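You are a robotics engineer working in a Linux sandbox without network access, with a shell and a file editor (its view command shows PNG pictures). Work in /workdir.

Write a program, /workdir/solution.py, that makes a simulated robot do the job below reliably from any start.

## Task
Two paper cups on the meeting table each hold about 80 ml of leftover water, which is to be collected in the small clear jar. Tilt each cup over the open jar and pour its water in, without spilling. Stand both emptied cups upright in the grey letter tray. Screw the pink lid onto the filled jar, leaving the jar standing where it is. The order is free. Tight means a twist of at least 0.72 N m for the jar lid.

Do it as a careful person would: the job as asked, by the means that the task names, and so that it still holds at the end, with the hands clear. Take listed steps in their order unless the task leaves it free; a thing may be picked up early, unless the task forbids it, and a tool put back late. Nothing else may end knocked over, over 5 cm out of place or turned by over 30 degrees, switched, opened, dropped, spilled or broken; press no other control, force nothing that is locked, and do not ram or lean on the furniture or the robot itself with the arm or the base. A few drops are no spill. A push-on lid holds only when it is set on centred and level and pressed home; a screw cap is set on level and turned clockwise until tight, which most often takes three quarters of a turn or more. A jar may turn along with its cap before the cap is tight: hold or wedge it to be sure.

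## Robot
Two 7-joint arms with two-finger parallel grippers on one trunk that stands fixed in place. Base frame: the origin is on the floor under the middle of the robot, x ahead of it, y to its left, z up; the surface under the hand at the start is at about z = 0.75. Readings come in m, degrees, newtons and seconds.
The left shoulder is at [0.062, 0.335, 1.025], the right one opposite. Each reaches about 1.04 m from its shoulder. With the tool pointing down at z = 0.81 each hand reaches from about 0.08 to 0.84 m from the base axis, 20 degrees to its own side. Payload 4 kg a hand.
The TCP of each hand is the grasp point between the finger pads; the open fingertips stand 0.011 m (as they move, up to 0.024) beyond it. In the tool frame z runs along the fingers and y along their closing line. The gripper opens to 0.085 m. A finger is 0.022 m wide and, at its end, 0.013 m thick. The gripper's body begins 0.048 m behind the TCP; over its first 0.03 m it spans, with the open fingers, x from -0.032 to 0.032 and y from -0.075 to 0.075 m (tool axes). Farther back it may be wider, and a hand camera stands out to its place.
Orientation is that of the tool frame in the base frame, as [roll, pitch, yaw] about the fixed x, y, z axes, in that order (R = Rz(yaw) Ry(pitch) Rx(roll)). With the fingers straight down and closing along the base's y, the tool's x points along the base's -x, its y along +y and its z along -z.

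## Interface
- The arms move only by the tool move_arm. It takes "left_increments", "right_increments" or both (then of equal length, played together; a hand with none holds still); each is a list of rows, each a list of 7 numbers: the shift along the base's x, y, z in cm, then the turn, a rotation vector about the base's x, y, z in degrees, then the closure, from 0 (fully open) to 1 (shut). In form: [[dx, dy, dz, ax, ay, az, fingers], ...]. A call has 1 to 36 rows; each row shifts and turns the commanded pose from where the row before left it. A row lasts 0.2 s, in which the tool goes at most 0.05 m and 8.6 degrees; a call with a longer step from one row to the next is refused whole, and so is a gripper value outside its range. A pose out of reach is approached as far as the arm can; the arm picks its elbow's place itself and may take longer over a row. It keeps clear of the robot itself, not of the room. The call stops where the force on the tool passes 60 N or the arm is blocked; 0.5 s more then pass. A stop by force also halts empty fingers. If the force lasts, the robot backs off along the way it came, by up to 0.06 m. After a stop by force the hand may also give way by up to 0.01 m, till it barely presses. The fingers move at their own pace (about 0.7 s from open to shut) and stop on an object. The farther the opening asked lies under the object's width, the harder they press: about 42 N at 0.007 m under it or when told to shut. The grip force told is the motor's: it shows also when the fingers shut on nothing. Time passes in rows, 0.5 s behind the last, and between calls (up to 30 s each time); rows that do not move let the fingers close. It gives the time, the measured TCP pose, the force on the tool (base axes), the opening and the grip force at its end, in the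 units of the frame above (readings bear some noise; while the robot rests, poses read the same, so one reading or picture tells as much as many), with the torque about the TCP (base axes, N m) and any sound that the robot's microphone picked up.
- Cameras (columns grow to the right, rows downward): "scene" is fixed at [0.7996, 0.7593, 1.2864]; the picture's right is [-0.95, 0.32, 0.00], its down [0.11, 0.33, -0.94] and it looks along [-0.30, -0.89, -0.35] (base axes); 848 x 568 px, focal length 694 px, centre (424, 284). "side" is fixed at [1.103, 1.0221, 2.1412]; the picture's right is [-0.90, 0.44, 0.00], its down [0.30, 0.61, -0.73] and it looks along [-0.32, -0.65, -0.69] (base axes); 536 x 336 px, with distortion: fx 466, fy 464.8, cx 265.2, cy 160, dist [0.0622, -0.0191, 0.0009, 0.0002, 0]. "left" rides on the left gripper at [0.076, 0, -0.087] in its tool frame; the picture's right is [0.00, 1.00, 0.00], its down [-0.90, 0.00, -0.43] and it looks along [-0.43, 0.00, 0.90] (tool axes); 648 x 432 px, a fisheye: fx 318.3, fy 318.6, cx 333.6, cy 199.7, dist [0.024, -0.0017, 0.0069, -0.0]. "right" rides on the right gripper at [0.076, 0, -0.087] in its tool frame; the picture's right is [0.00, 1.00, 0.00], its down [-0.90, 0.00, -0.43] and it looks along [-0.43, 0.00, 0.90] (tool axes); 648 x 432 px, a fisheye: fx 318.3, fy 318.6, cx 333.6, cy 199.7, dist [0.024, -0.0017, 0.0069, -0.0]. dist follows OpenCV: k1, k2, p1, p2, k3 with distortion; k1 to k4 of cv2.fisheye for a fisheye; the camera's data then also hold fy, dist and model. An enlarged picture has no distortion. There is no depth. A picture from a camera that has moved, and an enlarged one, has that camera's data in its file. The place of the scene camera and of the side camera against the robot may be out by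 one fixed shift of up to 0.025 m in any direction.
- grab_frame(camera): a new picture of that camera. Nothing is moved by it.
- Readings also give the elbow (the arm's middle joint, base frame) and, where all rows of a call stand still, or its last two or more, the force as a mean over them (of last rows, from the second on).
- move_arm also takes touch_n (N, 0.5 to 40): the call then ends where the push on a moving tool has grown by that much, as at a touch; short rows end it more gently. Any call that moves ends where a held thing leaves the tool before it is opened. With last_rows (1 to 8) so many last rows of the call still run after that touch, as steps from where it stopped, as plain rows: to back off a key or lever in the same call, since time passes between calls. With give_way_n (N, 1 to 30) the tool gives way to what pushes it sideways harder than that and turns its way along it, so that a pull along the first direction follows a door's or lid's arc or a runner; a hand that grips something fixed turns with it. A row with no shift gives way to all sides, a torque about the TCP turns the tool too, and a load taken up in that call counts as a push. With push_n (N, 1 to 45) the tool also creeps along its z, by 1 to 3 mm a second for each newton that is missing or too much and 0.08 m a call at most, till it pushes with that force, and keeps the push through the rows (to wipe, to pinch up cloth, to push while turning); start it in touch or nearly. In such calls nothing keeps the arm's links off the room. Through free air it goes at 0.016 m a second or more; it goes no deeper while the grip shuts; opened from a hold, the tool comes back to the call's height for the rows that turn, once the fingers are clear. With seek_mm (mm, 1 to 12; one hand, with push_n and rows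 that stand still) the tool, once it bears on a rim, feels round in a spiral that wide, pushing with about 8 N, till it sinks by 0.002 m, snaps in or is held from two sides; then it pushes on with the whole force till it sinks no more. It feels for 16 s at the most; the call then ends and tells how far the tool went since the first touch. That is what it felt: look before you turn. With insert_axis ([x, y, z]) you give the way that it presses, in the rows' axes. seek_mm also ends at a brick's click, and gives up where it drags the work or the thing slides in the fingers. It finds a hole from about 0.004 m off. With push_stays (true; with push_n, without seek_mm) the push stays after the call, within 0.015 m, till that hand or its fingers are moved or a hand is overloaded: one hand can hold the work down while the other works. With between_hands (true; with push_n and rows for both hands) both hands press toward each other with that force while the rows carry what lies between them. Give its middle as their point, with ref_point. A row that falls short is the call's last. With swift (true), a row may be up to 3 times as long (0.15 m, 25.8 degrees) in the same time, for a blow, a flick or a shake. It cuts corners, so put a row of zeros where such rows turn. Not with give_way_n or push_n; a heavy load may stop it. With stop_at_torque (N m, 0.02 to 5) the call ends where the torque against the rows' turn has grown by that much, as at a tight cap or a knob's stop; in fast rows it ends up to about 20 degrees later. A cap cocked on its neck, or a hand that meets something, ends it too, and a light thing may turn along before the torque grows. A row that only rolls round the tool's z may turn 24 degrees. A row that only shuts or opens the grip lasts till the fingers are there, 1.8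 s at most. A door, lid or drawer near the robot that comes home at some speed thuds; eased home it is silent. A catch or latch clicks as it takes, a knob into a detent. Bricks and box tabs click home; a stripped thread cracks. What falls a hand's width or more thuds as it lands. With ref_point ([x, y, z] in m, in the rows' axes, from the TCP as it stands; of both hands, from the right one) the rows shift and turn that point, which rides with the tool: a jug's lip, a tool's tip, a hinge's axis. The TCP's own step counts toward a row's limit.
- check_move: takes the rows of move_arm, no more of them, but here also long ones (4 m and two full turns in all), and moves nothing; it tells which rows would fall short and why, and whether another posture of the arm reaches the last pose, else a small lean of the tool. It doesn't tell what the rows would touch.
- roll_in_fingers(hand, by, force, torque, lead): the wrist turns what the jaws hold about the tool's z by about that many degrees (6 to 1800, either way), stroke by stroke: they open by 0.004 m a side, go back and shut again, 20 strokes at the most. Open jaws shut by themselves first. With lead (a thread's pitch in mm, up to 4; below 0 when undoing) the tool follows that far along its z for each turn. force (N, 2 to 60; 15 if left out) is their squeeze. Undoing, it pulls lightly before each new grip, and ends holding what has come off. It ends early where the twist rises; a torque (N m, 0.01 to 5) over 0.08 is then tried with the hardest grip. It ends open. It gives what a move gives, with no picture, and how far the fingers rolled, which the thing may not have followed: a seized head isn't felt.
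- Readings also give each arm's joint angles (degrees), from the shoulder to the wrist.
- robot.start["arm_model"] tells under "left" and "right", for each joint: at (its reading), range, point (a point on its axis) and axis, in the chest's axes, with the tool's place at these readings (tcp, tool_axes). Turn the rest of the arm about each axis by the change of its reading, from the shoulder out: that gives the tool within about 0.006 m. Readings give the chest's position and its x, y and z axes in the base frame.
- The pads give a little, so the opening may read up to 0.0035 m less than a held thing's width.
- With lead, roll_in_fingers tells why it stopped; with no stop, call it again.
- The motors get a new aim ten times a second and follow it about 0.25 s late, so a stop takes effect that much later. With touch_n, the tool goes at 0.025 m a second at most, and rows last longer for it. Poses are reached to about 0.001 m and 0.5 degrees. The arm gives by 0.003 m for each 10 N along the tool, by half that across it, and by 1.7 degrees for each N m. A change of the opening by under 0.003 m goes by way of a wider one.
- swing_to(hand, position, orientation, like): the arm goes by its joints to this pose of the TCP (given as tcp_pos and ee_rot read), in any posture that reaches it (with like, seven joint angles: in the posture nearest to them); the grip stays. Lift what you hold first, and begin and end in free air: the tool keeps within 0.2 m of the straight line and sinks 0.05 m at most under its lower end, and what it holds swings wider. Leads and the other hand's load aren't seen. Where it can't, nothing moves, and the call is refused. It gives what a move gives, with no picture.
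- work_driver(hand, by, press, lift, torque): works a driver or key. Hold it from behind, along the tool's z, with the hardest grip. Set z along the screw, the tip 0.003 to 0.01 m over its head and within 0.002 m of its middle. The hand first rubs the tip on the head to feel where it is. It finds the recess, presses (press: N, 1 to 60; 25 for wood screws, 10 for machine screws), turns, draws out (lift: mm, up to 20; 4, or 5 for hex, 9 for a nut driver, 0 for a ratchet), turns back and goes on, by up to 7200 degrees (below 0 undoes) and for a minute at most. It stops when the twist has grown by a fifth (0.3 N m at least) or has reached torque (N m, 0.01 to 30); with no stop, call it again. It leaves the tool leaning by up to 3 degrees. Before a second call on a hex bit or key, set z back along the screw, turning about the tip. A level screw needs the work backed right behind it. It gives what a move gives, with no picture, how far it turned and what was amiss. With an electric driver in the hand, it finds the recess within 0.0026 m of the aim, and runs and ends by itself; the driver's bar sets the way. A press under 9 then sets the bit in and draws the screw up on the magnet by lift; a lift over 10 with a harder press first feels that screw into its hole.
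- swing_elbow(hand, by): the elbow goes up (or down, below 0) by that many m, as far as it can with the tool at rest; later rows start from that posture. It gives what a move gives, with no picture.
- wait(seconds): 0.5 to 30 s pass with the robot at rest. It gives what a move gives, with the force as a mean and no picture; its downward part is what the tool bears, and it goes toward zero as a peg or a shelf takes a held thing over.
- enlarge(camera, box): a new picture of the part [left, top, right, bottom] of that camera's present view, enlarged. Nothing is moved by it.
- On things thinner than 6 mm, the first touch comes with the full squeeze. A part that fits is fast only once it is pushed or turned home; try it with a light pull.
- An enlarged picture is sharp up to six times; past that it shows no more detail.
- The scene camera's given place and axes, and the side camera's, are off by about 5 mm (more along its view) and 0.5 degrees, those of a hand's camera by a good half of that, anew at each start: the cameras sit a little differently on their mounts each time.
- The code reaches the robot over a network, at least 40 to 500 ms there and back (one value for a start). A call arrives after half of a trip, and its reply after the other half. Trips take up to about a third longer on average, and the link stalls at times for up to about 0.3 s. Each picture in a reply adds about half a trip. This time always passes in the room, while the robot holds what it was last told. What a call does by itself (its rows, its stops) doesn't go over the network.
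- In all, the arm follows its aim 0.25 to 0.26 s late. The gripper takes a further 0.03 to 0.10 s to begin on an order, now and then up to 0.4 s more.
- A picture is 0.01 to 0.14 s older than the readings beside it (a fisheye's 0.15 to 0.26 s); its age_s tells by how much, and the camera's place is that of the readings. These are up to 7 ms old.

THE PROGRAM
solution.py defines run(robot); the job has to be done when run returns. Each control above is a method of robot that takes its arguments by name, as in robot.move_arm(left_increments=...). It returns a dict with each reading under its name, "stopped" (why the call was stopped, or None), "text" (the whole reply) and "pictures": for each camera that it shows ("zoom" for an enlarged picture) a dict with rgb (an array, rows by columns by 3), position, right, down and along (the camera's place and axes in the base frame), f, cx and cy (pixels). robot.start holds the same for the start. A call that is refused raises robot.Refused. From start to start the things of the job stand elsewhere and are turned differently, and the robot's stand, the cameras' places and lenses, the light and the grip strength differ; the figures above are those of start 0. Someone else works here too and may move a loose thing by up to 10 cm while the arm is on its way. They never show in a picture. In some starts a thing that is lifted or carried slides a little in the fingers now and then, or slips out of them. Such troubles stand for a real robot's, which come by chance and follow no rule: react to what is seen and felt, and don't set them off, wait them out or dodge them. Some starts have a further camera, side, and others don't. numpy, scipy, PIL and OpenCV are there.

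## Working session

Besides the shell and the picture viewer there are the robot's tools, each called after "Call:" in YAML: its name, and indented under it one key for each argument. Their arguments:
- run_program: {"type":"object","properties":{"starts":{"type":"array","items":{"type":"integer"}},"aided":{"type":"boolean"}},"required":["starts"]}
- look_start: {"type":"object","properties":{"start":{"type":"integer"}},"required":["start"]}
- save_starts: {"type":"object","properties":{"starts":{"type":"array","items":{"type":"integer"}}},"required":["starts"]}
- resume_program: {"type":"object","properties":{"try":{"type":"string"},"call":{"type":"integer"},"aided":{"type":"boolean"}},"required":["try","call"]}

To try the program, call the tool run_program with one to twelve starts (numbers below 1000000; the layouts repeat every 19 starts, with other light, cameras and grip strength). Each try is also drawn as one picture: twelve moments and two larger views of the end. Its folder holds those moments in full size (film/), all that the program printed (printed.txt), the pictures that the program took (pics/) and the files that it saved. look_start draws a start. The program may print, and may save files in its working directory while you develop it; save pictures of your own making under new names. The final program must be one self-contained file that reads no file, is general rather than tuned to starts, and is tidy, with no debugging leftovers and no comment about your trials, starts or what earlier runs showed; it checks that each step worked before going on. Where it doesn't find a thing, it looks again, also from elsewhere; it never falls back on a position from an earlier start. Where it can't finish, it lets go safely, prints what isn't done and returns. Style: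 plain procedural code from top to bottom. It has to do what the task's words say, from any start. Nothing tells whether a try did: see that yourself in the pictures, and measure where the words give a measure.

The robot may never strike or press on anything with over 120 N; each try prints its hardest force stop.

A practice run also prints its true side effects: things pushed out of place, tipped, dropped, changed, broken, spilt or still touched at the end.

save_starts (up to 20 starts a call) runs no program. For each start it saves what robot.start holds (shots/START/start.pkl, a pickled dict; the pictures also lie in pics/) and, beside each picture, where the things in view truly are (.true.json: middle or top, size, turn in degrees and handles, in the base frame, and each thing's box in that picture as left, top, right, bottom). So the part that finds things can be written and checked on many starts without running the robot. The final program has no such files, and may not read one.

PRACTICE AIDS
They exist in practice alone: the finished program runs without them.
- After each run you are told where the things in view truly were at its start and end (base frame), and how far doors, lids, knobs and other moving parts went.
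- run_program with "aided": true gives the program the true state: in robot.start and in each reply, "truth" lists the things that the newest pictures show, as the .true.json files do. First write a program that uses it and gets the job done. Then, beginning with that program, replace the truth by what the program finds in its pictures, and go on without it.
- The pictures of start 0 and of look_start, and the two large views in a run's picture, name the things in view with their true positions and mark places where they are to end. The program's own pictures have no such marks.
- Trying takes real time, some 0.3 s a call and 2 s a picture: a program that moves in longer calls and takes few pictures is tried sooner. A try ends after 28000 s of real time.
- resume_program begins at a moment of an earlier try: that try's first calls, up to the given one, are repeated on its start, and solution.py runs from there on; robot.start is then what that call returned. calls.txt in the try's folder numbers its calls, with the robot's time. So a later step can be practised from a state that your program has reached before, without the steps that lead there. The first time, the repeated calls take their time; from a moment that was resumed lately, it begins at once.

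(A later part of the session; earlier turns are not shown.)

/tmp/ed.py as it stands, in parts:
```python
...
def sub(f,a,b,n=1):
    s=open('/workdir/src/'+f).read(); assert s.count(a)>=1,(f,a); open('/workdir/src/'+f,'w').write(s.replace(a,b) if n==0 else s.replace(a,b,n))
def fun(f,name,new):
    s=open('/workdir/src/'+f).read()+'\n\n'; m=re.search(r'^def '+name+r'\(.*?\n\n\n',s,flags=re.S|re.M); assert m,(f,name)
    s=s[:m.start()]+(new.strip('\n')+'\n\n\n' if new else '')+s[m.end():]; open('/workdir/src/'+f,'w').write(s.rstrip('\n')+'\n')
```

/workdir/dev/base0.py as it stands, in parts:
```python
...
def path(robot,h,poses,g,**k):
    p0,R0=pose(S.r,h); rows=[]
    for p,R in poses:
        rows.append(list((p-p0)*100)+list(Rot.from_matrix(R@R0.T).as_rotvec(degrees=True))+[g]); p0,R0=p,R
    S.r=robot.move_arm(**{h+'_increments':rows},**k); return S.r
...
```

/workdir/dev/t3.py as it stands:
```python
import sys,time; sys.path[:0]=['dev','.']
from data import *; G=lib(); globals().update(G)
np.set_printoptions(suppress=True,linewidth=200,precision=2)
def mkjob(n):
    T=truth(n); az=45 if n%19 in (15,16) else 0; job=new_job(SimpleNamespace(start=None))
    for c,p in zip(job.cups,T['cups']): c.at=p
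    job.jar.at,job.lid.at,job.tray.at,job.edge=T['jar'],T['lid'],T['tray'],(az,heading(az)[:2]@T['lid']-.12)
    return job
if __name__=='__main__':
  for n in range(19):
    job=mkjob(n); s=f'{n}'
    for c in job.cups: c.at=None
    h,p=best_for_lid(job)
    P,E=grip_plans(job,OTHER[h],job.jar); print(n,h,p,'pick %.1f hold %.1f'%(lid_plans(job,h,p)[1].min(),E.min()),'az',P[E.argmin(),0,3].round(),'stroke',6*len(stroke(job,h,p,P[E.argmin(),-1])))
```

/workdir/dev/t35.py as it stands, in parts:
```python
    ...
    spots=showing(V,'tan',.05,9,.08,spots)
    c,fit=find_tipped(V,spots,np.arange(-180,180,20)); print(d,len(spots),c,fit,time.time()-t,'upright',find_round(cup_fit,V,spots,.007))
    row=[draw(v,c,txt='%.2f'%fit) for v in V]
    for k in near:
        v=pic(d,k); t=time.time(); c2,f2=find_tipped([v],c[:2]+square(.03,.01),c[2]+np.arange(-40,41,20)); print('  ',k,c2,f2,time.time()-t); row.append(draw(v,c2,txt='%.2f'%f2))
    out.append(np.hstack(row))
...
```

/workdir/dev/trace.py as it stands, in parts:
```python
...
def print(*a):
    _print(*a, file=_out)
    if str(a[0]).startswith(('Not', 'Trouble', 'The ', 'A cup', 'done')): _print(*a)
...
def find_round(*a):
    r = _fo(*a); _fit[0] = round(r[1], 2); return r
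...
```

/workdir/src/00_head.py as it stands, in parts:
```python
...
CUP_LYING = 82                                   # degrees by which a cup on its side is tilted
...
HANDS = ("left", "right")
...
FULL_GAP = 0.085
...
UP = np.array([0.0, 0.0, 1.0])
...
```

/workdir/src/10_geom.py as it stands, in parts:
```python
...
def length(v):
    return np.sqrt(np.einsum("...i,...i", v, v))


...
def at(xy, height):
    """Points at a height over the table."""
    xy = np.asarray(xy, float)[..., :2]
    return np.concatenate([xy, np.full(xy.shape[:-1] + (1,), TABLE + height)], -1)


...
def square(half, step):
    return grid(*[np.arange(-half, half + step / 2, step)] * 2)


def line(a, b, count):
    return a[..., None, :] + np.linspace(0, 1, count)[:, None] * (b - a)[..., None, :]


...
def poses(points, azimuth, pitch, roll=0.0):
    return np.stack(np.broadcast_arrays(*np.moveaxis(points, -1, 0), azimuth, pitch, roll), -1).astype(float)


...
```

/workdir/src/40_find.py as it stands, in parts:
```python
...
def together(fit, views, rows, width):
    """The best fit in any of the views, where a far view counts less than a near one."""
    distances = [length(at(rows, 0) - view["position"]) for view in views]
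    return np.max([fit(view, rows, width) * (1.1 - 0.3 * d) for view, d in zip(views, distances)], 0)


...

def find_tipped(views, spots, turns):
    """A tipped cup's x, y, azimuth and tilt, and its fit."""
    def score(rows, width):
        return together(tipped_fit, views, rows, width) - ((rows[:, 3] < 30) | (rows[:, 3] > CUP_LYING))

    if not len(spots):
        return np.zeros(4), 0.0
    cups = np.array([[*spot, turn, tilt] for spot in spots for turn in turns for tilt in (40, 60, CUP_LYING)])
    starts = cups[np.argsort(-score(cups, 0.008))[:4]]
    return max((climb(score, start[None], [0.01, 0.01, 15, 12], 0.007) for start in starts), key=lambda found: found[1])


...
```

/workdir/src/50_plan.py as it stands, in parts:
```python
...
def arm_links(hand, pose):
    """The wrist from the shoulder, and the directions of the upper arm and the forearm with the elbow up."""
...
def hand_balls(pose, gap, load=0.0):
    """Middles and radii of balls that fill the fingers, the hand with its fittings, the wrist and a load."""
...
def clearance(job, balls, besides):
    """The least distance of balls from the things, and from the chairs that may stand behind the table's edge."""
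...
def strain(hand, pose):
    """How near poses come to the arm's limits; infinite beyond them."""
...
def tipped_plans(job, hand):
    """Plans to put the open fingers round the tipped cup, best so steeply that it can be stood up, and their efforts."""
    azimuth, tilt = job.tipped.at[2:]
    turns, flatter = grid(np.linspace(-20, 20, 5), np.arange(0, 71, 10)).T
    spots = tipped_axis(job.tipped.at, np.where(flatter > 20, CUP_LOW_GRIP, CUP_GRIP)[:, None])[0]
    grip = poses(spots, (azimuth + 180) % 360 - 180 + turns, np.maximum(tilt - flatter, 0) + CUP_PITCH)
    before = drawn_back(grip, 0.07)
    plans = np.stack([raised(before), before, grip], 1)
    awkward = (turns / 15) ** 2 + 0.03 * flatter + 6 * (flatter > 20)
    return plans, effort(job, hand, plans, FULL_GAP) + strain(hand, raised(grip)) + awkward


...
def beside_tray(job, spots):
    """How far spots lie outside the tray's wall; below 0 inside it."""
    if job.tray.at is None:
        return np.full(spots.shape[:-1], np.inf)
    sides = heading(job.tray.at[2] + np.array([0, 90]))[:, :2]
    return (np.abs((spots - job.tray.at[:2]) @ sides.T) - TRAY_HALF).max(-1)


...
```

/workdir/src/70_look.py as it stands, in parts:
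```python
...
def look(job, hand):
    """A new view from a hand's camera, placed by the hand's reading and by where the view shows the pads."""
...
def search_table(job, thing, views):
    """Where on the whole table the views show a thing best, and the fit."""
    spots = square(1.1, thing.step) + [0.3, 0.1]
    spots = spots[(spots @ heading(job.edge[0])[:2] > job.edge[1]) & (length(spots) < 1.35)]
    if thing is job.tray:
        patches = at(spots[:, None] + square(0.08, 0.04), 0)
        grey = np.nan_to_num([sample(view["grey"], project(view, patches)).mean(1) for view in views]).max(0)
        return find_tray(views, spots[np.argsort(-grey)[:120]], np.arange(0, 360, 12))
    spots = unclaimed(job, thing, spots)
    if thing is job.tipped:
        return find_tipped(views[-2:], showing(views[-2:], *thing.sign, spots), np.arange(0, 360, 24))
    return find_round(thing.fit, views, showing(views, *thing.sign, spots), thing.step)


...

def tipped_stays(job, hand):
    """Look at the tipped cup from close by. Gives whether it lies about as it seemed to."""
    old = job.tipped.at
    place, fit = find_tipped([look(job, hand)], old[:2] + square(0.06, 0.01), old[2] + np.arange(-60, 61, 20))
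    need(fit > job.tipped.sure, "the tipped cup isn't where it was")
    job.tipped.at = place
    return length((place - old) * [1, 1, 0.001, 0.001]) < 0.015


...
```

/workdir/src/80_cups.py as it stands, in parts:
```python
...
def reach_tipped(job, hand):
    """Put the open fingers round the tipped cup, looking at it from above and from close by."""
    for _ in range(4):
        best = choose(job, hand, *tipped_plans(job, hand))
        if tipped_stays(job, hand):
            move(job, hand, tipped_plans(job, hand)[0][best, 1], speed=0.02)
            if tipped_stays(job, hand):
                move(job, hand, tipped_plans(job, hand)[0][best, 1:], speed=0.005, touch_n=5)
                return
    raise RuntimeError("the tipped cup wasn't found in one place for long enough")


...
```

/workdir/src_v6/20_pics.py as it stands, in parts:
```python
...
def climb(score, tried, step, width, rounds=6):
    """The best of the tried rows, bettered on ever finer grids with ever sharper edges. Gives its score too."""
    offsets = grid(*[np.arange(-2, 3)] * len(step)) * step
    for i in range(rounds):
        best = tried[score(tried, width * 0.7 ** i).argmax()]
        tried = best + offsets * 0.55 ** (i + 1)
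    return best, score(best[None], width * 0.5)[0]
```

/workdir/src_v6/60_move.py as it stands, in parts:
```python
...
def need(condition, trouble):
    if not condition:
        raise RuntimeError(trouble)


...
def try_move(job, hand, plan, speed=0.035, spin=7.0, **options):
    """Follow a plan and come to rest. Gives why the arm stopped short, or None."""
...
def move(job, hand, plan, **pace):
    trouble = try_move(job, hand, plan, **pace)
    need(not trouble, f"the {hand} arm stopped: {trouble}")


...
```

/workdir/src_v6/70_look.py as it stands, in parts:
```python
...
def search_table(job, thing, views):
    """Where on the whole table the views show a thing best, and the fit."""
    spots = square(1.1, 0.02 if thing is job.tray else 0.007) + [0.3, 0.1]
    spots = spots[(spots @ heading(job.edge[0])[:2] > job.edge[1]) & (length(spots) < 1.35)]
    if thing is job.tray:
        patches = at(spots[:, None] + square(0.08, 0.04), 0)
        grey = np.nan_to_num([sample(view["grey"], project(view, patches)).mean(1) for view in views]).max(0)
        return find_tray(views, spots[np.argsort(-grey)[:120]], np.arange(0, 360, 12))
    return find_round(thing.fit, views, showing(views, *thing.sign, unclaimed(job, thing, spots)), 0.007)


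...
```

```bash
cd /workdir; for s in 0 3 9 12; do echo == $s; awk '/chaos pushed/{p=1} p' runs/030_start$s/trace.txt | grep -vE "^search|as_planned|survey done|MOVED|true " | cut -c1-170 | uniq | head -64; done
```

```text
== 0
The chaos pushed at 193.7 [ 0.941 -0.135] 42
   tipped [ 1.019  0.784  4.538 41.777] 0.4 []
206.9 plan right [ 0.98 -0.1   0.82 20.44 14.    0.  ] effort 2.6 best 2.6
214.5 pinch [ 0.968 -0.11   0.818 20.44  14.     0.   ] 0.0705 5.6
216.3 hold right [ 4.2 -0.7 -0.9] lean 13.1 fit 0.74 grip 0.0698 5.3
216.3 hold right [ 4.2 -0.7 -0.9] lean 13.1 fit 0.73 grip 0.0698 5.3
216.3 hold right [ 4.2 -0.8 -0.7] lean 13.1 fit 0.73 grip 0.0698 5.3
231.2 plan right [ 0.82 -0.29  0.97 -3.53 28.08  0.  ] effort 2.9 best 2.9
233.8 hold right [ 4.8 -0.5 -1.5] lean 13.0 fit 0.74 grip 0.0698 4.9
238.9 hold right [ 4.5 -0.7 -0.8] lean 13.0 fit 0.74 grip 0.0698 4.9
241.7 STOP right stopped in row 9 (right hand): the force on the tool changed by as much as was asked; the  [ 0.891 -0.296  0.825 -3.588 28.011  0.   ] [0.5, 0.3, 0.1]
The cup is stored 260.7
264.9 plan right [ 0.89 -0.29  0.85 24.22 14.    0.  ] effort 0.0 best 0.0
The chaos pushed at 281.9 [ 0.881 -0.295] 24
   tipped [ 0.824 -0.159 76.387 81.558] 0.76 [(array([ 0.82 , -0.177,  0.79 ]), 83)]
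300.9 plan right [ 0.82 -0.19  0.79 56.39 65.56  0.  ] effort 14.0 best 14.0
   tipped [ 0.822 -0.166 76.387 82.   ] 0.94 [(array([ 0.82 , -0.177,  0.79 ]), 83)]
   tipped [ 0.823 -0.167 76.472 82.   ] 0.98 [(array([ 0.82 , -0.177,  0.79 ]), 83)]
309.2 STOP right stopped in row 18 (right hand): the force on the tool changed by as much as was asked; the [ 0.813 -0.199  0.793 56.441 66.     0.   ] [-0.5, 0.6, -1.1]
Trouble: the right arm stopped: stopped in row 18 (right hand): the force on the tool changed by as much as was asked; the commanded pose now lies on the row's line, as f
   tipped [ 0.832 -0.151 64.505 81.558] 0.74 [(array([ 0.824, -0.169,  0.79 ]), 83)]
352.2 plan right [ 0.82 -0.18  0.79 44.5  65.56  0.  ] effort 12.9 best 12.9
   tipped [ 0.828 -0.158 64.505 82.   ] 0.93 [(array([ 0.824, -0.169,  0.79 ]), 83)]
   tipped [ 0.829 -0.159 64.505 82.   ] 0.97 [(array([ 0.824, -0.169,  0.79 ]), 83)]
362.1 pinch [ 0.816 -0.187  0.786 44.505 66.     0.   ] 0.0695 4.0
371.5 plan right [ 0.41  0.2   0.83 56.65 66.    0.  ] effort 0.2 best 0.2
377.5 STOP right stopped in row 15 (right hand): the held thing left the tool; the commanded pose is now th [ 0.417  0.213  0.784 56.641 66.     0.   ] [0.2, -0.2, 0.2]
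   tipped [ 0.435  0.265 61.075 81.63 ] 0.56 [(array([0.428, 0.24 , 0.786]), 83)]
419.0 plan left [ 0.44  0.26  0.79 61.07 95.63  0.  ] effort 1.0 best 1.0
   tipped [ 0.433  0.248 62.953 82.   ] 0.73 [(array([0.428, 0.24 , 0.786]), 83)]
421.0 plan left [ 0.43  0.25  0.79 62.95 96.    0.  ] effort 1.0 best 1.0
   tipped [ 0.433  0.248 62.198 82.   ] 0.74 [(array([0.428, 0.24 , 0.786]), 83)]
   tipped [ 0.435  0.253 62.585 79.872] 0.66 [(array([0.428, 0.24 , 0.786]), 83)]
430.4 pinch [ 0.435  0.253  0.792 62.585 93.872  0.   ] 0.0707 8.0
434.4 hold left [ 6.7 -0.  -8.2] lean 9.7 fit 0.63 grip 0.0706 6.5
434.4 hold left [ 6.7 -0.2 -8.1] lean 9.8 fit 0.65 grip 0.0706 6.5
459.2 plan left [  0.86  -0.11   0.97 -34.43  24.78   0.  ] effort 5.0 best 5.0
461.9 hold left [ 6.5 -0.  -8.5] lean 10.2 fit 0.7 grip 0.0706 6.6
467.3 hold left [ 6.5 -0.  -8.2] lean 10.4 fit 0.7 grip 0.0706 6.6
470.0 STOP left stopped in row 8 (left hand): the force on the tool changed by as much as was asked; the c [  0.921  -0.154   0.831 -34.671  25.202   0.   ] [-0.7, 0.0, -
The cup is stored 486.1
491.9 plan right [ 0.41 -0.28  0.81 75.59 14.    0.  ] effort 2.7 best 2.7
499.6 pinch [ 0.407 -0.277  0.814 75.593 14.     0.   ] 0.0702 6.1
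501.4 hold right [ 1.4 -0.7 -2.1] lean 12.7 fit 0.59 grip 0.0702 5.5
501.4 hold right [ 1.4 -0.7 -2. ] lean 12.8 fit 0.58 grip 0.0702 5.5
518.1 plan right [  0.51   0.04   0.91  -3.35  12.82 112.13] effort 0.6 best 0.6
518.1 hold right [ 1.6 -0.7 -2.1] lean 12.7 fit 0.59 grip 0.0702 5.3
526.7 hold right [ 1.3 -0.5 -1.8] lean 12.8 fit 0.59 grip 0.0702 5.6
529.2 hold right [ 1.1 -0.8 -1.5] lean 12.9 fit 0.62 grip 0.0702 6.1
weight 0.64
A cup is poured out: it got 0.64 N lighter.
550.3 hold right [ 1.7 -0.8 -2.2] lean 12.4 fit 0.57 grip 0.0704 5.0
565.1 plan right [ 0.39 -0.35  0.97 75.6  12.39  0.  ] effort 1.9 best 1.9
567.7 hold right [ 1.2 -0.7 -1.5] lean 12.9 fit 0.64 grip 0.0704 5.7
572.9 hold right [ 1.4 -0.6 -2. ] lean 12.8 fit 0.59 grip 0.0704 5.2
575.5 STOP right stopped in row 8 (right hand): the force on the tool changed by as much as was asked; the  [ 0.405 -0.277  0.816 75.62  12.859  0.   ] [0.4, 0.7, 0.9]
594.3 plan left [  0.41  -0.29   0.85 -81.84  14.     0.  ] effort 0.0 best 0.0
The chaos pushed at 613.2 [ 0.405 -0.273] -82
   tipped [ 0.404 -0.334 86.627 81.558] 0.57 [(array([ 0.4  , -0.358,  0.787]), 83)]
633.3 plan right [ 0.4  -0.33  0.79 86.63 95.56  0.  ] effort 1.6 best 1.6
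   tipped [ 0.403 -0.301 85.711 80.902] 0.38 [(array([ 0.4  , -0.358,  0.787]), 83)]
Trouble: the tipped cup isn't where it was
   tipped [ 0.405 -0.333 85.117 81.558] 0.56 [(array([ 0.4  , -0.358,  0.787]), 83)]
675.7 plan right [ 0.4  -0.33  0.79 85.12 95.56  0.  ] effort 1.5 best 1.5
== 3
The chaos pushed at 196.1 [ 0.986 -0.077] 39
   tipped [ 1.09  -0.012 32.548 80.423] 0.67 [(array([ 1.07 , -0.015,  0.791]), 83)]
Trouble: the left arm finds no way
   tipped [ 1.089 -0.01  35.208 78.974] 0.67 [(array([ 1.07 , -0.015,  0.791]), 83)]
Trouble: the left arm finds no way
   tipped [ 1.089 -0.01  35.669 78.905] 0.67 [(array([ 1.07 , -0.015,  0.791]), 83)]
Trouble: the left arm finds no way
   tipped [ 1.089 -0.01  35.532 78.796] 0.67 [(array([ 1.07 , -0.015,  0.791]), 83)]
Trouble: the left arm finds no way
   tipped [ 1.089 -0.009 35.962 78.37 ] 0.67 [(array([ 1.07 , -0.015,  0.791]), 83)]
Trouble: the left arm finds no way
   tipped [ 1.089 -0.01  35.669 78.905] 0.67 [(array([ 1.07 , -0.015,  0.791]), 83)]
Trouble: the left arm finds no way
The cup is LOST 256.5
267.4 plan right [ 0.53  0.3   0.81 35.52 14.    0.  ] effort 0.3 best 0.3
275.2 pinch [ 0.533  0.296  0.814 35.518 14.     0.   ] 0.0701 6.5
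277.1 hold right [ 2.4 -0.  -1.7] lean 12.9 fit 0.66 grip 0.0701 4.7
277.1 hold right [ 2.4  0.1 -1.9] lean 13.2 fit 0.66 grip 0.0701 4.7
291.9 plan right [   0.42   -0.26    0.91   78.57   13.18 -112.39] effort 1.4 best 1.4
291.9 hold right [ 2.1  0.1 -1. ] lean 13.1 fit 0.65 grip 0.0701 5.0
300.9 hold right [ 3.6 -0.2 -0.7] lean 12.2 fit 0.63 grip 0.0701 4.8
303.8 hold right [ 3.6 -0.  -0.6] lean 12.3 fit 0.65 grip 0.0701 4.9
weight 0.53
A cup is poured out: it got 0.53 N lighter.
325.1 hold right [ 3.9 -0.4  3.2] lean 12.6 fit 0.69 grip 0.0697 4.0
334.4 plan right [ 0.5   0.22  0.97 65.61 12.63  0.  ] effort 0.4 best 0.4
337.5 hold right [ 4.8 -0.4  1.8] lean 12.6 fit 0.65 grip 0.0697 3.7
342.8 hold right [ 4.7 -0.7  2. ] lean 12.6 fit 0.73 grip 0.0697 3.5
346.0 STOP right stopped in row 10 (right hand): the force on the tool changed by as much as was asked; the [ 0.532  0.291  0.81  65.724 12.558  0.   ] [-0.1, 0.7, 0.4]
383.4 plan left [ 0.54  0.31  0.85 59.74 14.    0.  ] effort 0.0 best 0.0
The chaos pushed at 408.7 [0.533 0.297] 60
   tipped [ 0.585  0.378 60.717 82.   ] 0.78 [(array([0.579, 0.368, 0.787]), 83), (array([ 1.07 , -0.015,  0.791]), 83)]
430.6 plan left [ 0.59  0.38  0.79 60.72 86.    0.  ] effort 1.1 best 1.1
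   tipped [ 0.584  0.377 60.1   82.   ] 0.79 [(array([0.579, 0.368, 0.787]), 83), (array([ 1.07 , -0.015,  0.791]), 83)]
   tipped [ 0.584  0.379 59.259 82.   ] 0.62 [(array([0.579, 0.368, 0.787]), 83), (array([ 1.07 , -0.015,  0.791]), 83)]
442.0 pinch [ 0.584  0.379  0.79  59.259 86.     0.   ] 0.0716 7.4
446.1 hold left [10.8 -0.3 -2.9] lean 4.5 fit 0.79 grip 0.0706 5.5
446.1 hold left [10.7 -0.2 -2.7] lean 4.6 fit 0.76 grip 0.0706 5.5
463.9 plan left [  0.87  -0.02   0.97 -22.65  12.62   0.  ] effort 0.9 best 0.9
467.0 hold left [11.3 -0.1 -0.7] lean 5.1 fit 0.69 grip 0.0705 5.0
473.1 hold left [10.9  0.1  0.2] lean 5.3 fit 0.55 grip 0.0705 4.6
476.3 STOP left stopped in row 10 (left hand): the force on the tool changed by as much as was asked; the  [  0.936  -0.048   0.821 -22.726  13.13    0.   ] [-0.8, 0.9, 0
The cup is stored 494.1
== 9
The chaos pushed at 251.2 [ 1.021 -0.07 ] 10
   tipped [ 1.082  0.    29.59  82.   ] 0.62 [(array([ 1.066, -0.01 ,  0.79 ]), 83)]
Trouble: the left arm finds no way
   tipped [ 1.081 -0.001 30.377 81.558] 0.63 [(array([ 1.066, -0.01 ,  0.79 ]), 83)]
Trouble: the left arm finds no way
   tipped [ 1.081 -0.001 30.963 82.   ] 0.62 [(array([ 1.066, -0.01 ,  0.79 ]), 83)]
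Trouble: the left arm finds no way
   tipped [ 1.081 -0.001 30.415 81.63 ] 0.62 [(array([ 1.066, -0.01 ,  0.79 ]), 83)]
Trouble: the left arm finds no way
   tipped [ 1.081 -0.001 30.208 82.   ] 0.63 [(array([ 1.066, -0.01 ,  0.79 ]), 83)]
Trouble: the left arm finds no way
   tipped [ 1.081 -0.001 30.372 82.   ] 0.63 [(array([ 1.066, -0.01 ,  0.79 ]), 83)]
Trouble: the left arm finds no way
The cup is LOST 302.1
306.8 plan right [ 0.66 -0.31  0.81 44.09 14.    0.  ] effort 0.9 best 0.9
315.1 pinch [ 0.656 -0.314  0.814 44.089 14.     0.   ] 0.0704 5.6
317.0 hold right [ 2.3  0.1 -1. ] lean 13.0 fit 0.69 grip 0.0699 5.1
317.0 hold right [ 2.2  0.1 -0.8] lean 13.3 fit 0.7 grip 0.0699 5.1
330.2 plan right [  0.67   0.09   0.91  14.55  13.28 112.46] effort 0.2 best 0.2
330.2 hold right [ 4.8 -0.2 -0.8] lean 11.6 fit 0.7 grip 0.0699 4.9
339.8 hold right [ 4.7 -0.  -0.6] lean 11.5 fit 0.67 grip 0.0699 5.1
343.0 hold right [ 4.7 -0.1 -0.5] lean 11.5 fit 0.73 grip 0.0699 5.0
weight 0.46
A cup is poured out: it got 0.46 N lighter.
364.9 hold right [5.1 0.3 0.8] lean 11.5 fit 0.72 grip 0.0699 4.8
372.2 plan right [  0.6   -0.26   0.97 -41.13  11.53   0.  ] effort 0.9 best 0.9
376.0 hold right [ 6.6 -0.5 -0.3] lean 11.8 fit 0.74 grip 0.0695 3.1
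381.5 hold right [ 6.5 -0.3 -0.2] lean 11.8 fit 0.77 grip 0.0695 3.3
384.6 STOP right stopped in row 9 (right hand): the force on the tool changed by as much as was asked; the  [  0.652  -0.307   0.813 -41.006  11.774   0.   ] [0.0, -0.2, 
414.5 plan left [  0.66  -0.32   0.85 -53.42  14.     0.  ] effort 0.0 best 0.0
The chaos pushed at 435.6 [ 0.658 -0.31 ] -53
   tipped [  0.719  -0.383 309.958  81.465] 0.73 [(array([ 1.066, -0.01 ,  0.79 ]), 83), (array([ 0.712, -0.375,  0.787]), 83)]
453.6 plan right [  0.72  -0.38   0.79 -50.04  75.46   0.  ] effort 1.7 best 1.7
   tipped [  0.718  -0.383 311.081  82.   ] 0.78 [(array([ 1.066, -0.01 ,  0.79 ]), 83), (array([ 0.712, -0.375,  0.787]), 83)]
   tipped [  0.718  -0.383 312.034  82.   ] 0.71 [(array([ 1.066, -0.01 ,  0.79 ]), 83), (array([ 0.712, -0.375,  0.787]), 83)]
463.8 pinch [  0.718  -0.383   0.79  -47.966  76.      0.   ] 0.0713 6.8
467.6 STOP right stopped in row 16 (right hand): the held thing left the tool; the commanded pose is now th [  0.719  -0.383   0.951 -47.952  76.      0.   ] [0.0, 0.2, 0
Trouble: the right arm stopped: stopped in row 16 (right hand): the held thing left the tool; the commanded pose is now the measured one
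Trouble: the cup has slipped from the fingers
   tipped [ 1.08  -0.001 28.836 82.   ] 0.62 [(array([ 1.066, -0.01 ,  0.79 ]), 83)]
498.7 plan right [ 0.76 -0.43  0.81 22.18 14.    0.  ] effort 0.5 best 0.5
507.6 plan right [ 0.84 -0.42  0.81 11.66 14.    0.  ] effort 0.3 best 0.3
515.9 pinch [ 0.839 -0.423  0.814 11.659 14.     0.   ] 0.0703 5.7
517.8 hold right [ 2.6  0.2 -2. ] lean 13.2 fit 0.75 grip 0.0703 5.6
517.8 hold right [ 2.7  0.2 -2.1] lean 13.0 fit 0.75 grip 0.0703 5.6
528.8 plan right [ 0.89 -0.1   0.97 15.   13.03  0.  ] effort 0.4 best 0.4
532.8 hold right [ 2.8  0.1 -2.5] lean 13.2 fit 0.71 grip 0.0703 5.1
538.1 hold right [ 2.8  0.1 -2.2] lean 13.1 fit 0.62 grip 0.0703 4.8
541.4 STOP right stopped in row 10 (right hand): the force on the tool changed by as much as was asked; the [ 0.964 -0.082  0.82  15.169 13.212  0.   ] [-0.9, -0.1, 0.9]
The cup is stored 559.7
== 12
The chaos pushed at 190.3 [ 1.025 -0.094] 17
   tipped [ 1.107 -0.045 32.623 80.607] 0.62 [(array([ 1.093, -0.051,  0.791]), 83)]
Trouble: the left arm finds no way
   tipped [ 1.106 -0.044 32.849 80.423] 0.63 [(array([ 1.093, -0.051,  0.791]), 83)]
Trouble: the left arm finds no way
   tipped [ 1.106 -0.044 32.623 80.004] 0.62 [(array([ 1.093, -0.051,  0.791]), 83)]
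Trouble: the left arm finds no way
   tipped [ 1.106 -0.045 31.344 81.023] 0.62 [(array([ 1.093, -0.051,  0.791]), 83)]
Trouble: the left arm finds no way
   tipped [ 1.106 -0.044 32.717 80.46 ] 0.62 [(array([ 1.093, -0.051,  0.791]), 83)]
Trouble: the left arm finds no way
   tipped [ 1.107 -0.047 30.127 82.   ] 0.62 [(array([ 1.093, -0.051,  0.791]), 83)]
Trouble: the left arm finds no way
The cup is LOST 239.7
245.1 plan right [ 0.77 -0.32  0.81 31.1  14.    0.  ] effort 0.5 best 0.5
252.2 pinch [ 0.773 -0.319  0.814 31.095 14.     0.   ] 0.0704 5.7
254.0 hold right [ 2.2  0.2 -2.7] lean 12.6 fit 0.59 grip 0.0704 5.4
254.0 hold right [ 2.2  0.1 -2.7] lean 12.6 fit 0.57 grip 0.0704 5.4
265.0 plan right [  0.68   0.03   0.91  10.64  12.63 112.01] effort 0.2 best 0.2
265.0 hold right [ 2.1  0.  -5.2] lean 12.6 fit 0.61 grip 0.0704 5.2
273.3 hold right [ 2.   0.2 -4.4] lean 12.6 fit 0.58 grip 0.0706 5.7
275.8 hold right [ 1.7  0.  -3.8] lean 12.7 fit 0.57 grip 0.0708 6.2
weight 0.75
A cup is poured out: it got 0.75 N lighter.
296.7 hold right [ 2.4  0.2 -4. ] lean 14.9 fit 0.56 grip 0.0704 5.0
306.5 plan right [ 0.7  -0.35  0.97 26.85 14.92  0.  ] effort 0.5 best 0.5
309.1 hold right [6.  0.3 0.9] lean 11.6 fit 0.68 grip 0.0699 4.1
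314.4 hold right [5.9 0.3 1.2] lean 11.7 fit 0.69 grip 0.0699 4.0
317.3 STOP right stopped in row 10 (right hand): the force on the tool changed by as much as was asked; the [ 0.77  -0.322  0.811 26.898 11.61   0.   ] [0.3, 0.8, 0.8]
350.0 plan right [  0.78  -0.33   0.85 -61.57  14.     0.  ] effort 0.0 best 0.0
The chaos pushed at 375.2 [ 0.775 -0.319] -62
   tipped [ 1.105 -0.043 33.241 80.004] 0.62 [(array([ 1.093, -0.051,  0.791]), 83), (array([ 0.816, -0.393,  0.786]), 83)]
Trouble: the left arm finds no way
   tipped [ 1.105 -0.043 33.996 80.004] 0.64 [(array([ 1.093, -0.051,  0.791]), 83), (array([ 0.816, -0.393,  0.786]), 83)]
Trouble: the left arm finds no way
   tipped [ 1.107 -0.047 30.127 82.   ] 0.62 [(array([ 1.093, -0.051,  0.791]), 83), (array([ 0.816, -0.393,  0.786]), 83)]
Trouble: the left arm finds no way
   tipped [ 1.106 -0.045 32.717 81.064] 0.62 [(array([ 1.093, -0.051,  0.791]), 83), (array([ 0.816, -0.393,  0.786]), 83)]
Trouble: the left arm finds no way
   tipped [ 1.106 -0.044 33.241 80.607] 0.64 [(array([ 1.093, -0.051,  0.791]), 83), (array([ 0.816, -0.393,  0.786]), 83)]
Trouble: the left arm finds no way
   tipped [ 1.107 -0.047 30.372 82.   ] 0.62 [(array([ 1.093, -0.051,  0.791]), 83), (array([ 0.816, -0.393,  0.786]), 83)]
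Trouble: the left arm finds no way
The cup is LOST 424.5
```

```bash
cd /workdir; cat > dev/t37.py <<'E'
import sys; sys.path[:0]=['dev','.']
from t3 import *
import warnings; warnings.simplefilter('ignore')
for n,c in [(3,[1.078,-0.01,34,82]),(9,[1.074,-.005,30,82]),(12,[1.1,-.046,32,82]),(6,[1.01,-.21,-30,82])]:
    job=mkjob(n); job.cups[0].at=job.cups[1].at=None; job.tipped.at=np.array(c); print(n,'wall',beside_tray(job,job.tipped.at[:2]).round(3))
    for h in HANDS:
        P,E=tipped_plans(job,h)
        S=strain(h,P).max(1); R=clearance(job,hand_balls(line(P[:,:-1],P[:,1:],4),FULL_GAP),[]).min((1,2))
        print(h,'span',length(arm_links(h,P[:,2])[0]).reshape(5,8)[[0,2,4],3:].ravel(),'\n   room',(R*1e3).reshape(5,8)[[0,2,4],3:].ravel().round(), E.min())
E
python dev/t37.py; python - <<'E'
import cv2,glob,numpy as np
out=[]
for d in ['030_start3','030_start9','030_start12','030_start0']:
    f=sorted(glob.glob(f'/workdir/runs/{d}/film/*'))[-1]
    im=cv2.imread(f); cv2.putText(im,d,(5,20),0,.6,(0,255,255),1); out.append(im)
cv2.imwrite('/workdir/v/a.png',np.vstack([np.hstack(out[:2]),np.hstack(out[2:])]))
E
```

```text
3 wall -0.07
left span [0.95 0.92 0.89 0.86 0.85 0.99 0.96 0.94 0.93 0.93 1.03 1.02 1.02 1.02 1.02] 
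   room [33. 36. 36. 36. 36. 46. 46. 46. 36.  7. 36. 38. 40. 19. -6.] inf
right span [0.91 0.86 0.82 0.79 0.77 0.92 0.87 0.83 0.8  0.78 0.94 0.9  0.87 0.85 0.84] 
   room [33. 36. 36. 36. 36. 46. 46. 46. 36.  7. 36. 38. 40. 19. -6.] inf
9 wall -0.065
left span [0.94 0.9  0.87 0.84 0.82 0.97 0.95 0.92 0.91 0.9  1.01 1.   0.99 0.99 0.99] 
   room [ 4.  1. -2. -3. -4. 12. 12. 12. 14. 15. 24. 24. 24. 23. 23.] inf
right span [0.91 0.86 0.82 0.79 0.77 0.91 0.87 0.83 0.79 0.77 0.93 0.89 0.86 0.84 0.82] 
   room [ 4.  1. -2. -3. -4. 12. 12. 12. 14. 15. 24. 24. 24. 23. 23.] inf
12 wall -0.069
left span [0.99 0.95 0.92 0.89 0.87 1.02 0.99 0.97 0.96 0.95 1.06 1.05 1.05 1.05 1.05] 
   room [35. 37. 37. 37. 37. 41. 41. 41. 33.  5. 28. 29. 30. 18. -6.] inf
right span [0.92 0.88 0.83 0.8  0.78 0.93 0.88 0.84 0.81 0.79 0.95 0.92 0.89 0.86 0.85] 
   room [35. 37. 37. 37. 37. 41. 41. 41. 33.  5. 28. 29. 30. 18. -6.] inf
6 wall -0.11
left span [0.95 0.9  0.86 0.83 0.81 0.94 0.89 0.85 0.81 0.79 0.95 0.9  0.86 0.83 0.81] 
   room [ 46.  29.  16.  -6. -14.  51.  41.  26.   8.  -6.  45.  41.  34.  14.  -7.] inf
right span [0.87 0.86 0.84 0.83 0.83 0.84 0.8  0.78 0.76 0.74 0.81 0.77 0.73 0.7  0.68] 
   room [ 46.  29.  16.  -6. -14.  51.  41.  26.   8.  -6.  45.  41.  34.  14.  -7.] 12.891262626693228
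```

View /workdir/v/a.png

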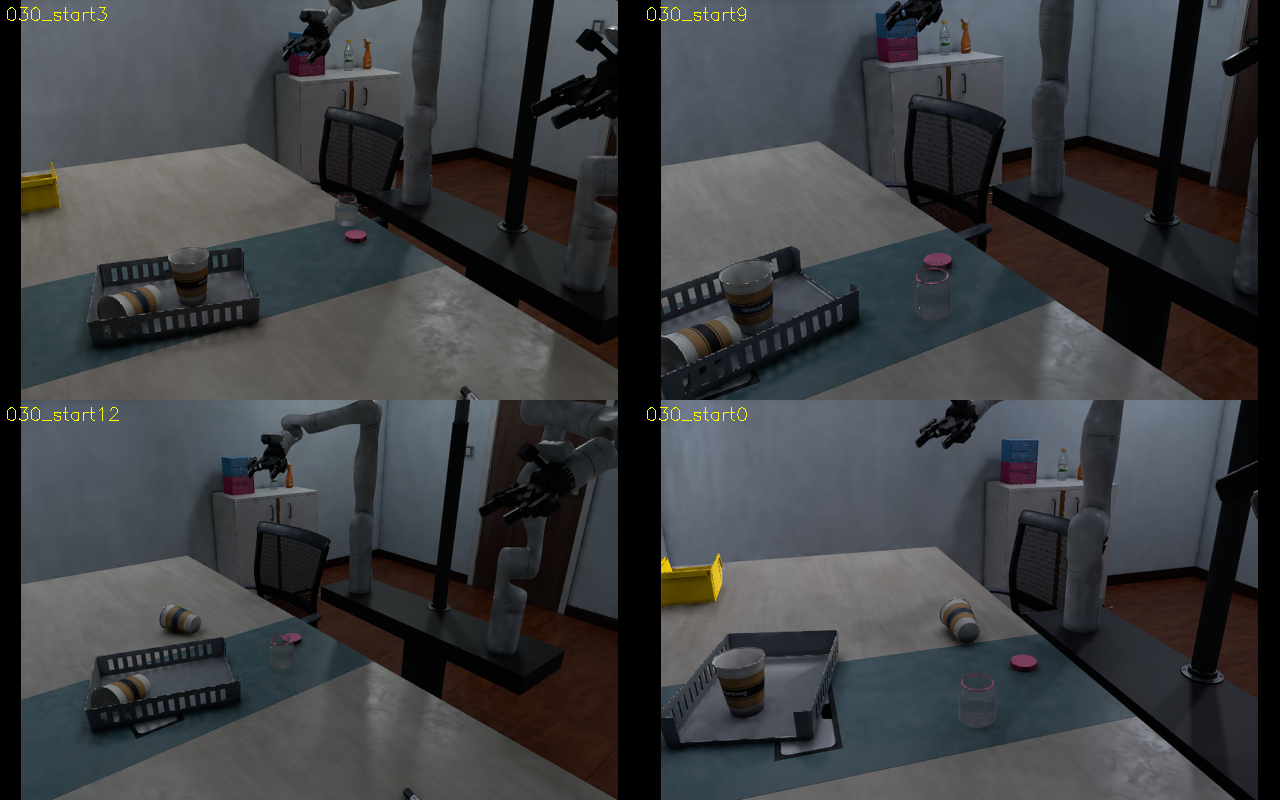

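```bash
cd /workdir; python - <<'E'
import sys; sys.path[:0]=['dev']
from ed import *
fun('40_find.py','find_tipped','''def find_tipped(views, spots):
    """A tipped cup's x, y, azimuth and tilt, and its fit. Its two ends look much alike, so all ways round are tried."""
    def score(rows, width):
        return together(tipped_fit, views, rows, width) - ((rows[:, 3] < 30) | (rows[:, 3] > CUP_LYING))

    def best_toward(azimuth):
        cups = [[*spot, azimuth + turn, tilt] for spot in spots for turn in (-20, 0, 20) for tilt in (45, CUP_LYING)]
        return climb(score, np.array(cups), [0.012, 0.012, 15, 15], 0.008)

    if not len(spots):
        return np.zeros(4), 0.0
    return max(map(best_toward, range(-150, 180, 60)), key=lambda found: found[1])''')
sub('70_look.py',', spots), np.arange(0, 360, 24))',', spots))')
fun('70_look.py','tipped_stays','''def tipped_stays(job, hand):
    """Look at the tipped cup from close by. Gives whether it lies about as it seemed to."""
    old = job.tipped.at
    place, fit = find_tipped([look(job, hand)], old[:2] + square(0.06, 0.01))
    need(fit > job.tipped.sure, "the tipped cup isn't where it was")
    job.tipped.at = place
    return length(place[:2] - old[:2]) < 0.015 and length(place[2:] - old[2:]) < 15''')
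sub('50_plan.py','poses(spots, (azimuth + 180) % 360 - 180 + turns,','poses(spots - 0.003 * UP, azimuth + turns,')
sub('80_cups.py','                move(job, hand, tipped_plans(job, hand)[0][best, 1:]','                try_move(job, hand, tipped_plans(job, hand)[0][best, 1:]')
E
sed -i 's/,np.arange(-180,180,20))/)/; s/,c\[2\]+np.arange(-40,41,20))/)/; s/0.012)+/0.014)+/' dev/t35.py
python - <<'E'
import re
s=open('/workdir/dev/t35.py').read()
s=re.sub(r"for d,n,ns,near in \[.*\]:","for d,n,ns,near in eval(sys.argv[1]):",s); open('/workdir/dev/t35.py','w').write(s)
E
ls runs/030_start0/pics | grep png | tail -22 | tr '\n' ' '; grep -n "" runs/030_start9/moves.txt | grep -E "^[0-9]+:46[0-9]\." | cut -c1-330
```

```text
307_right.png 313_right.png 315_right.png 316_left.png 330_left.png 331_right.png 337_right.png 348_left.png 349_right.png 356_right.png 366_left.png 367_right.png 374_right.png 384_left.png 385_right.png 392_right.png 402_left.png 403_right.png 410_right.png 420_left.png 421_right.png 428_right.png 132:462.2 right 18 rows [0.7185, -0.3835, 0.7902] elbow [0.4068, -0.3293, 1.2673] [1.0, 55.3, 2.2, 68.2, 11.4, 47.6, -54.9] F [-0.4, 0.4, -0.4] 0.085 0.0 []
133:463.8 right 3 rows [0.7185, -0.3834, 0.7929] elbow [0.403, -0.3278, 1.2664] [1.1, 55.0, 2.2, 68.3, 11.4, 47.7, -54.9] F [-0.9, -0.5, 3.4] 0.0713 6.8 []
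134:467.6 right 17 rows [0.7186, -0.3832, 0.951] elbow [0.3614, -0.3328, 1.3185] [0.3, 45.7, 0.5, 56.6, 10.5, 68.4, -51.0] F [0.0, 0.2, 0.3] 0.0684 0.0 ['stopped in row 16 (right hand): the held thing left the tool; the commanded pose is now the measured one']
135:469.0 left 3 rows [0.444, 0.4608, 1.2307] elbow [0.054, 0.3321, 1.447] [-53.4, -0.7, 6.8, 101.8, 119.5, -84.6, -80.0] F [-1.4, 0.9, 0.3] 0.0851 0.2 []
```

```bash
cd /workdir; python dev/t35.py "[('030_start0',0,[330,331],[337,356,428]),('025_start171',171,[105,106],[251,253,283]),('029_start196',196,[376,377],[371,369,372])]"
```

```text
030_start0 811 [ 1.02  0.79  4.41 44.38] 0.4026865526576278 3.317445993423462 upright (array([ 0.92, -0.14]), np.float64(0.7354202255561403))
   337 [   0.96    0.73 -204.82   30.08] 0.0 0.5767695903778076
   356 [   0.96    0.73 -204.82   30.08] 0.0 0.5860500335693359
   428 [   0.96    0.73 -204.82   30.08] 0.0 0.5814599990844727
025_start171 902 [  0.96  -0.16 -29.16  41.22] 0.7299458513226139 2.509653329849243 upright (array([ 0.41, -0.27]), np.float64(0.6203170920177008))
   251 [  0.97  -0.17 -33.54  36.7 ] 0.8766771338163701 0.622251033782959
   253 [  0.97  -0.17 -35.18  36.47] 0.8811073170410949 0.6143050193786621
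   283 [  0.94  -0.17 -12.5   71.8 ] 0.2690411716645082 0.635509729385376
029_start196 320 [  1.02  -0.22 -30.62  82.  ] 0.5164356723085415 1.5722777843475342 upright (array([ 0.94, -0.24]), np.float64(0.666575726606084))
   371 [  1.01  -0.21 -30.    81.54] 0.5212244000340946 0.6411125659942627
   369 [  1.01  -0.21 -29.    81.63] 0.38492345125393124 0.6742517948150635
   372 [  1.02  -0.22 -30.62  82.  ] 0.5106979313679358 0.5330104827880859
```

View /workdir/v/a.png

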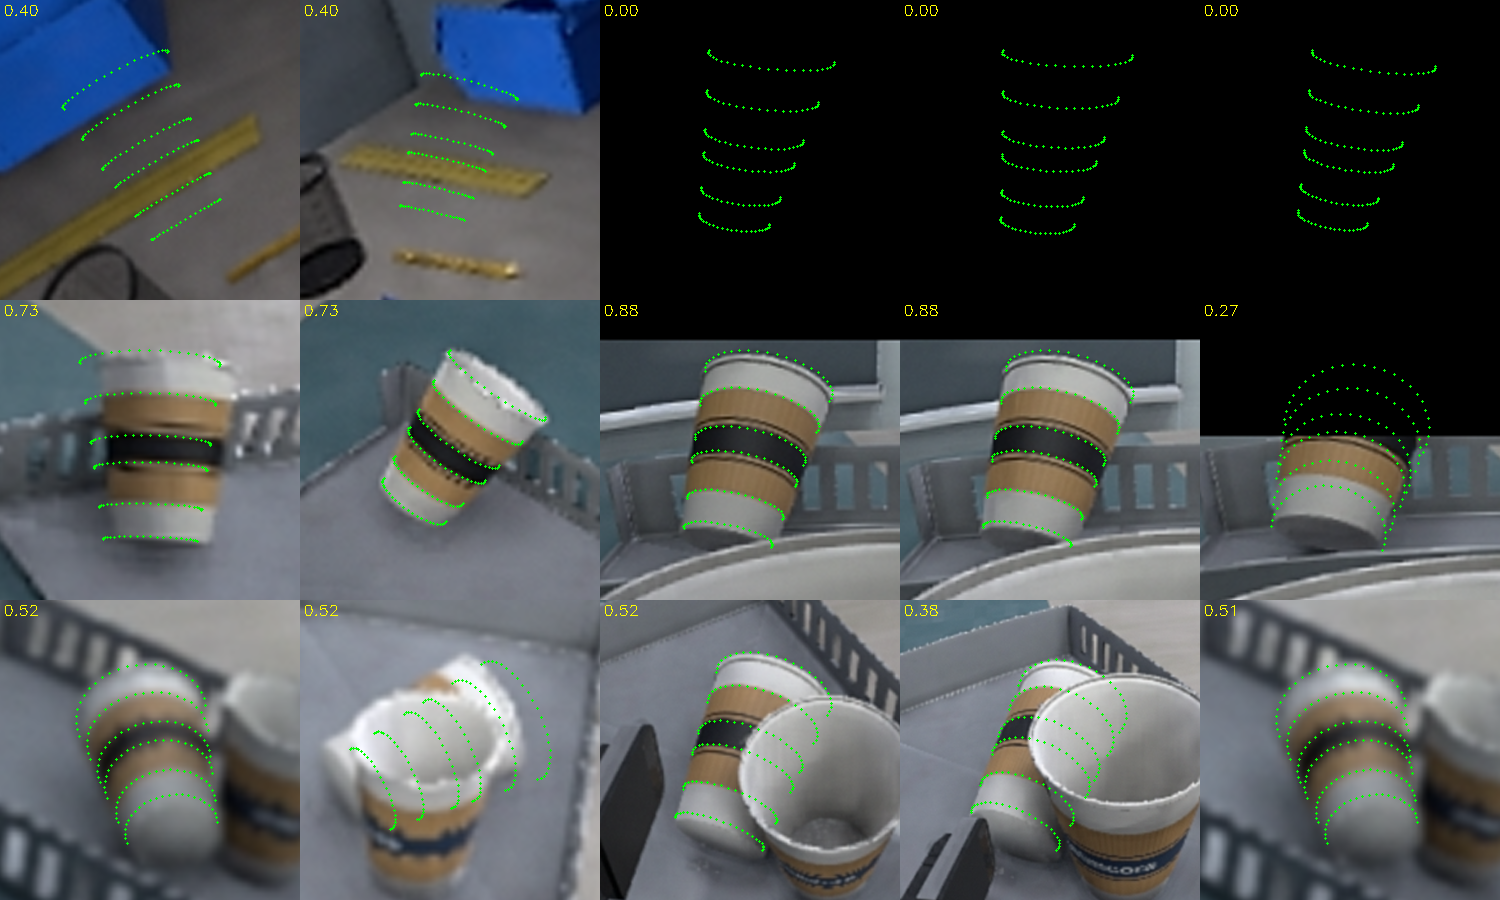

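```bash
cd /workdir; python - <<'E'
s=open('/workdir/dev/t35.py').read()
s=s.replace("    c,fit=find_tipped(V","    u=find_round(cup_fit,V,spots,.007)[0]; spots=spots[length(spots-u)>.06]\n    c,fit=find_tipped(V"); open('/workdir/dev/t35.py','w').write(s)
E
python dev/t35.py "[('030_start0',0,[330,331],[337,356,428]),('030_start0',0,[402,403],[410,392,374])]"
```

```text
030_start0 765 [  0.4   -0.36 -90.75  82.  ] 0.6818988679090224 2.831519365310669 upright (array([1.04, 0.74]), np.float64(0.3054116758537206))
   337 [  0.4   -0.37 -90.92  81.54] 0.8120293728833642 0.73553466796875
   356 [  0.4   -0.37 -91.37  81.63] 0.7984899776794905 0.7451968193054199
   428 [  0.4   -0.37 -90.62  82.  ] 0.7977266588403358 0.7267749309539795
030_start0 761 [  0.4   -0.36 -90.    82.  ] 0.6628775825396233 2.970970630645752 upright (array([1.04, 0.75]), np.float64(0.3009523770045365))
   410 [  0.4   -0.37 -91.42  81.33] 0.8057235796466298 0.871253490447998
   392 [  0.4   -0.37 -91.12  81.33] 0.8010998226991516 0.8306353092193604
   374 [  0.4   -0.37 -91.37  81.33] 0.8111916889096035 0.8870949745178223
```

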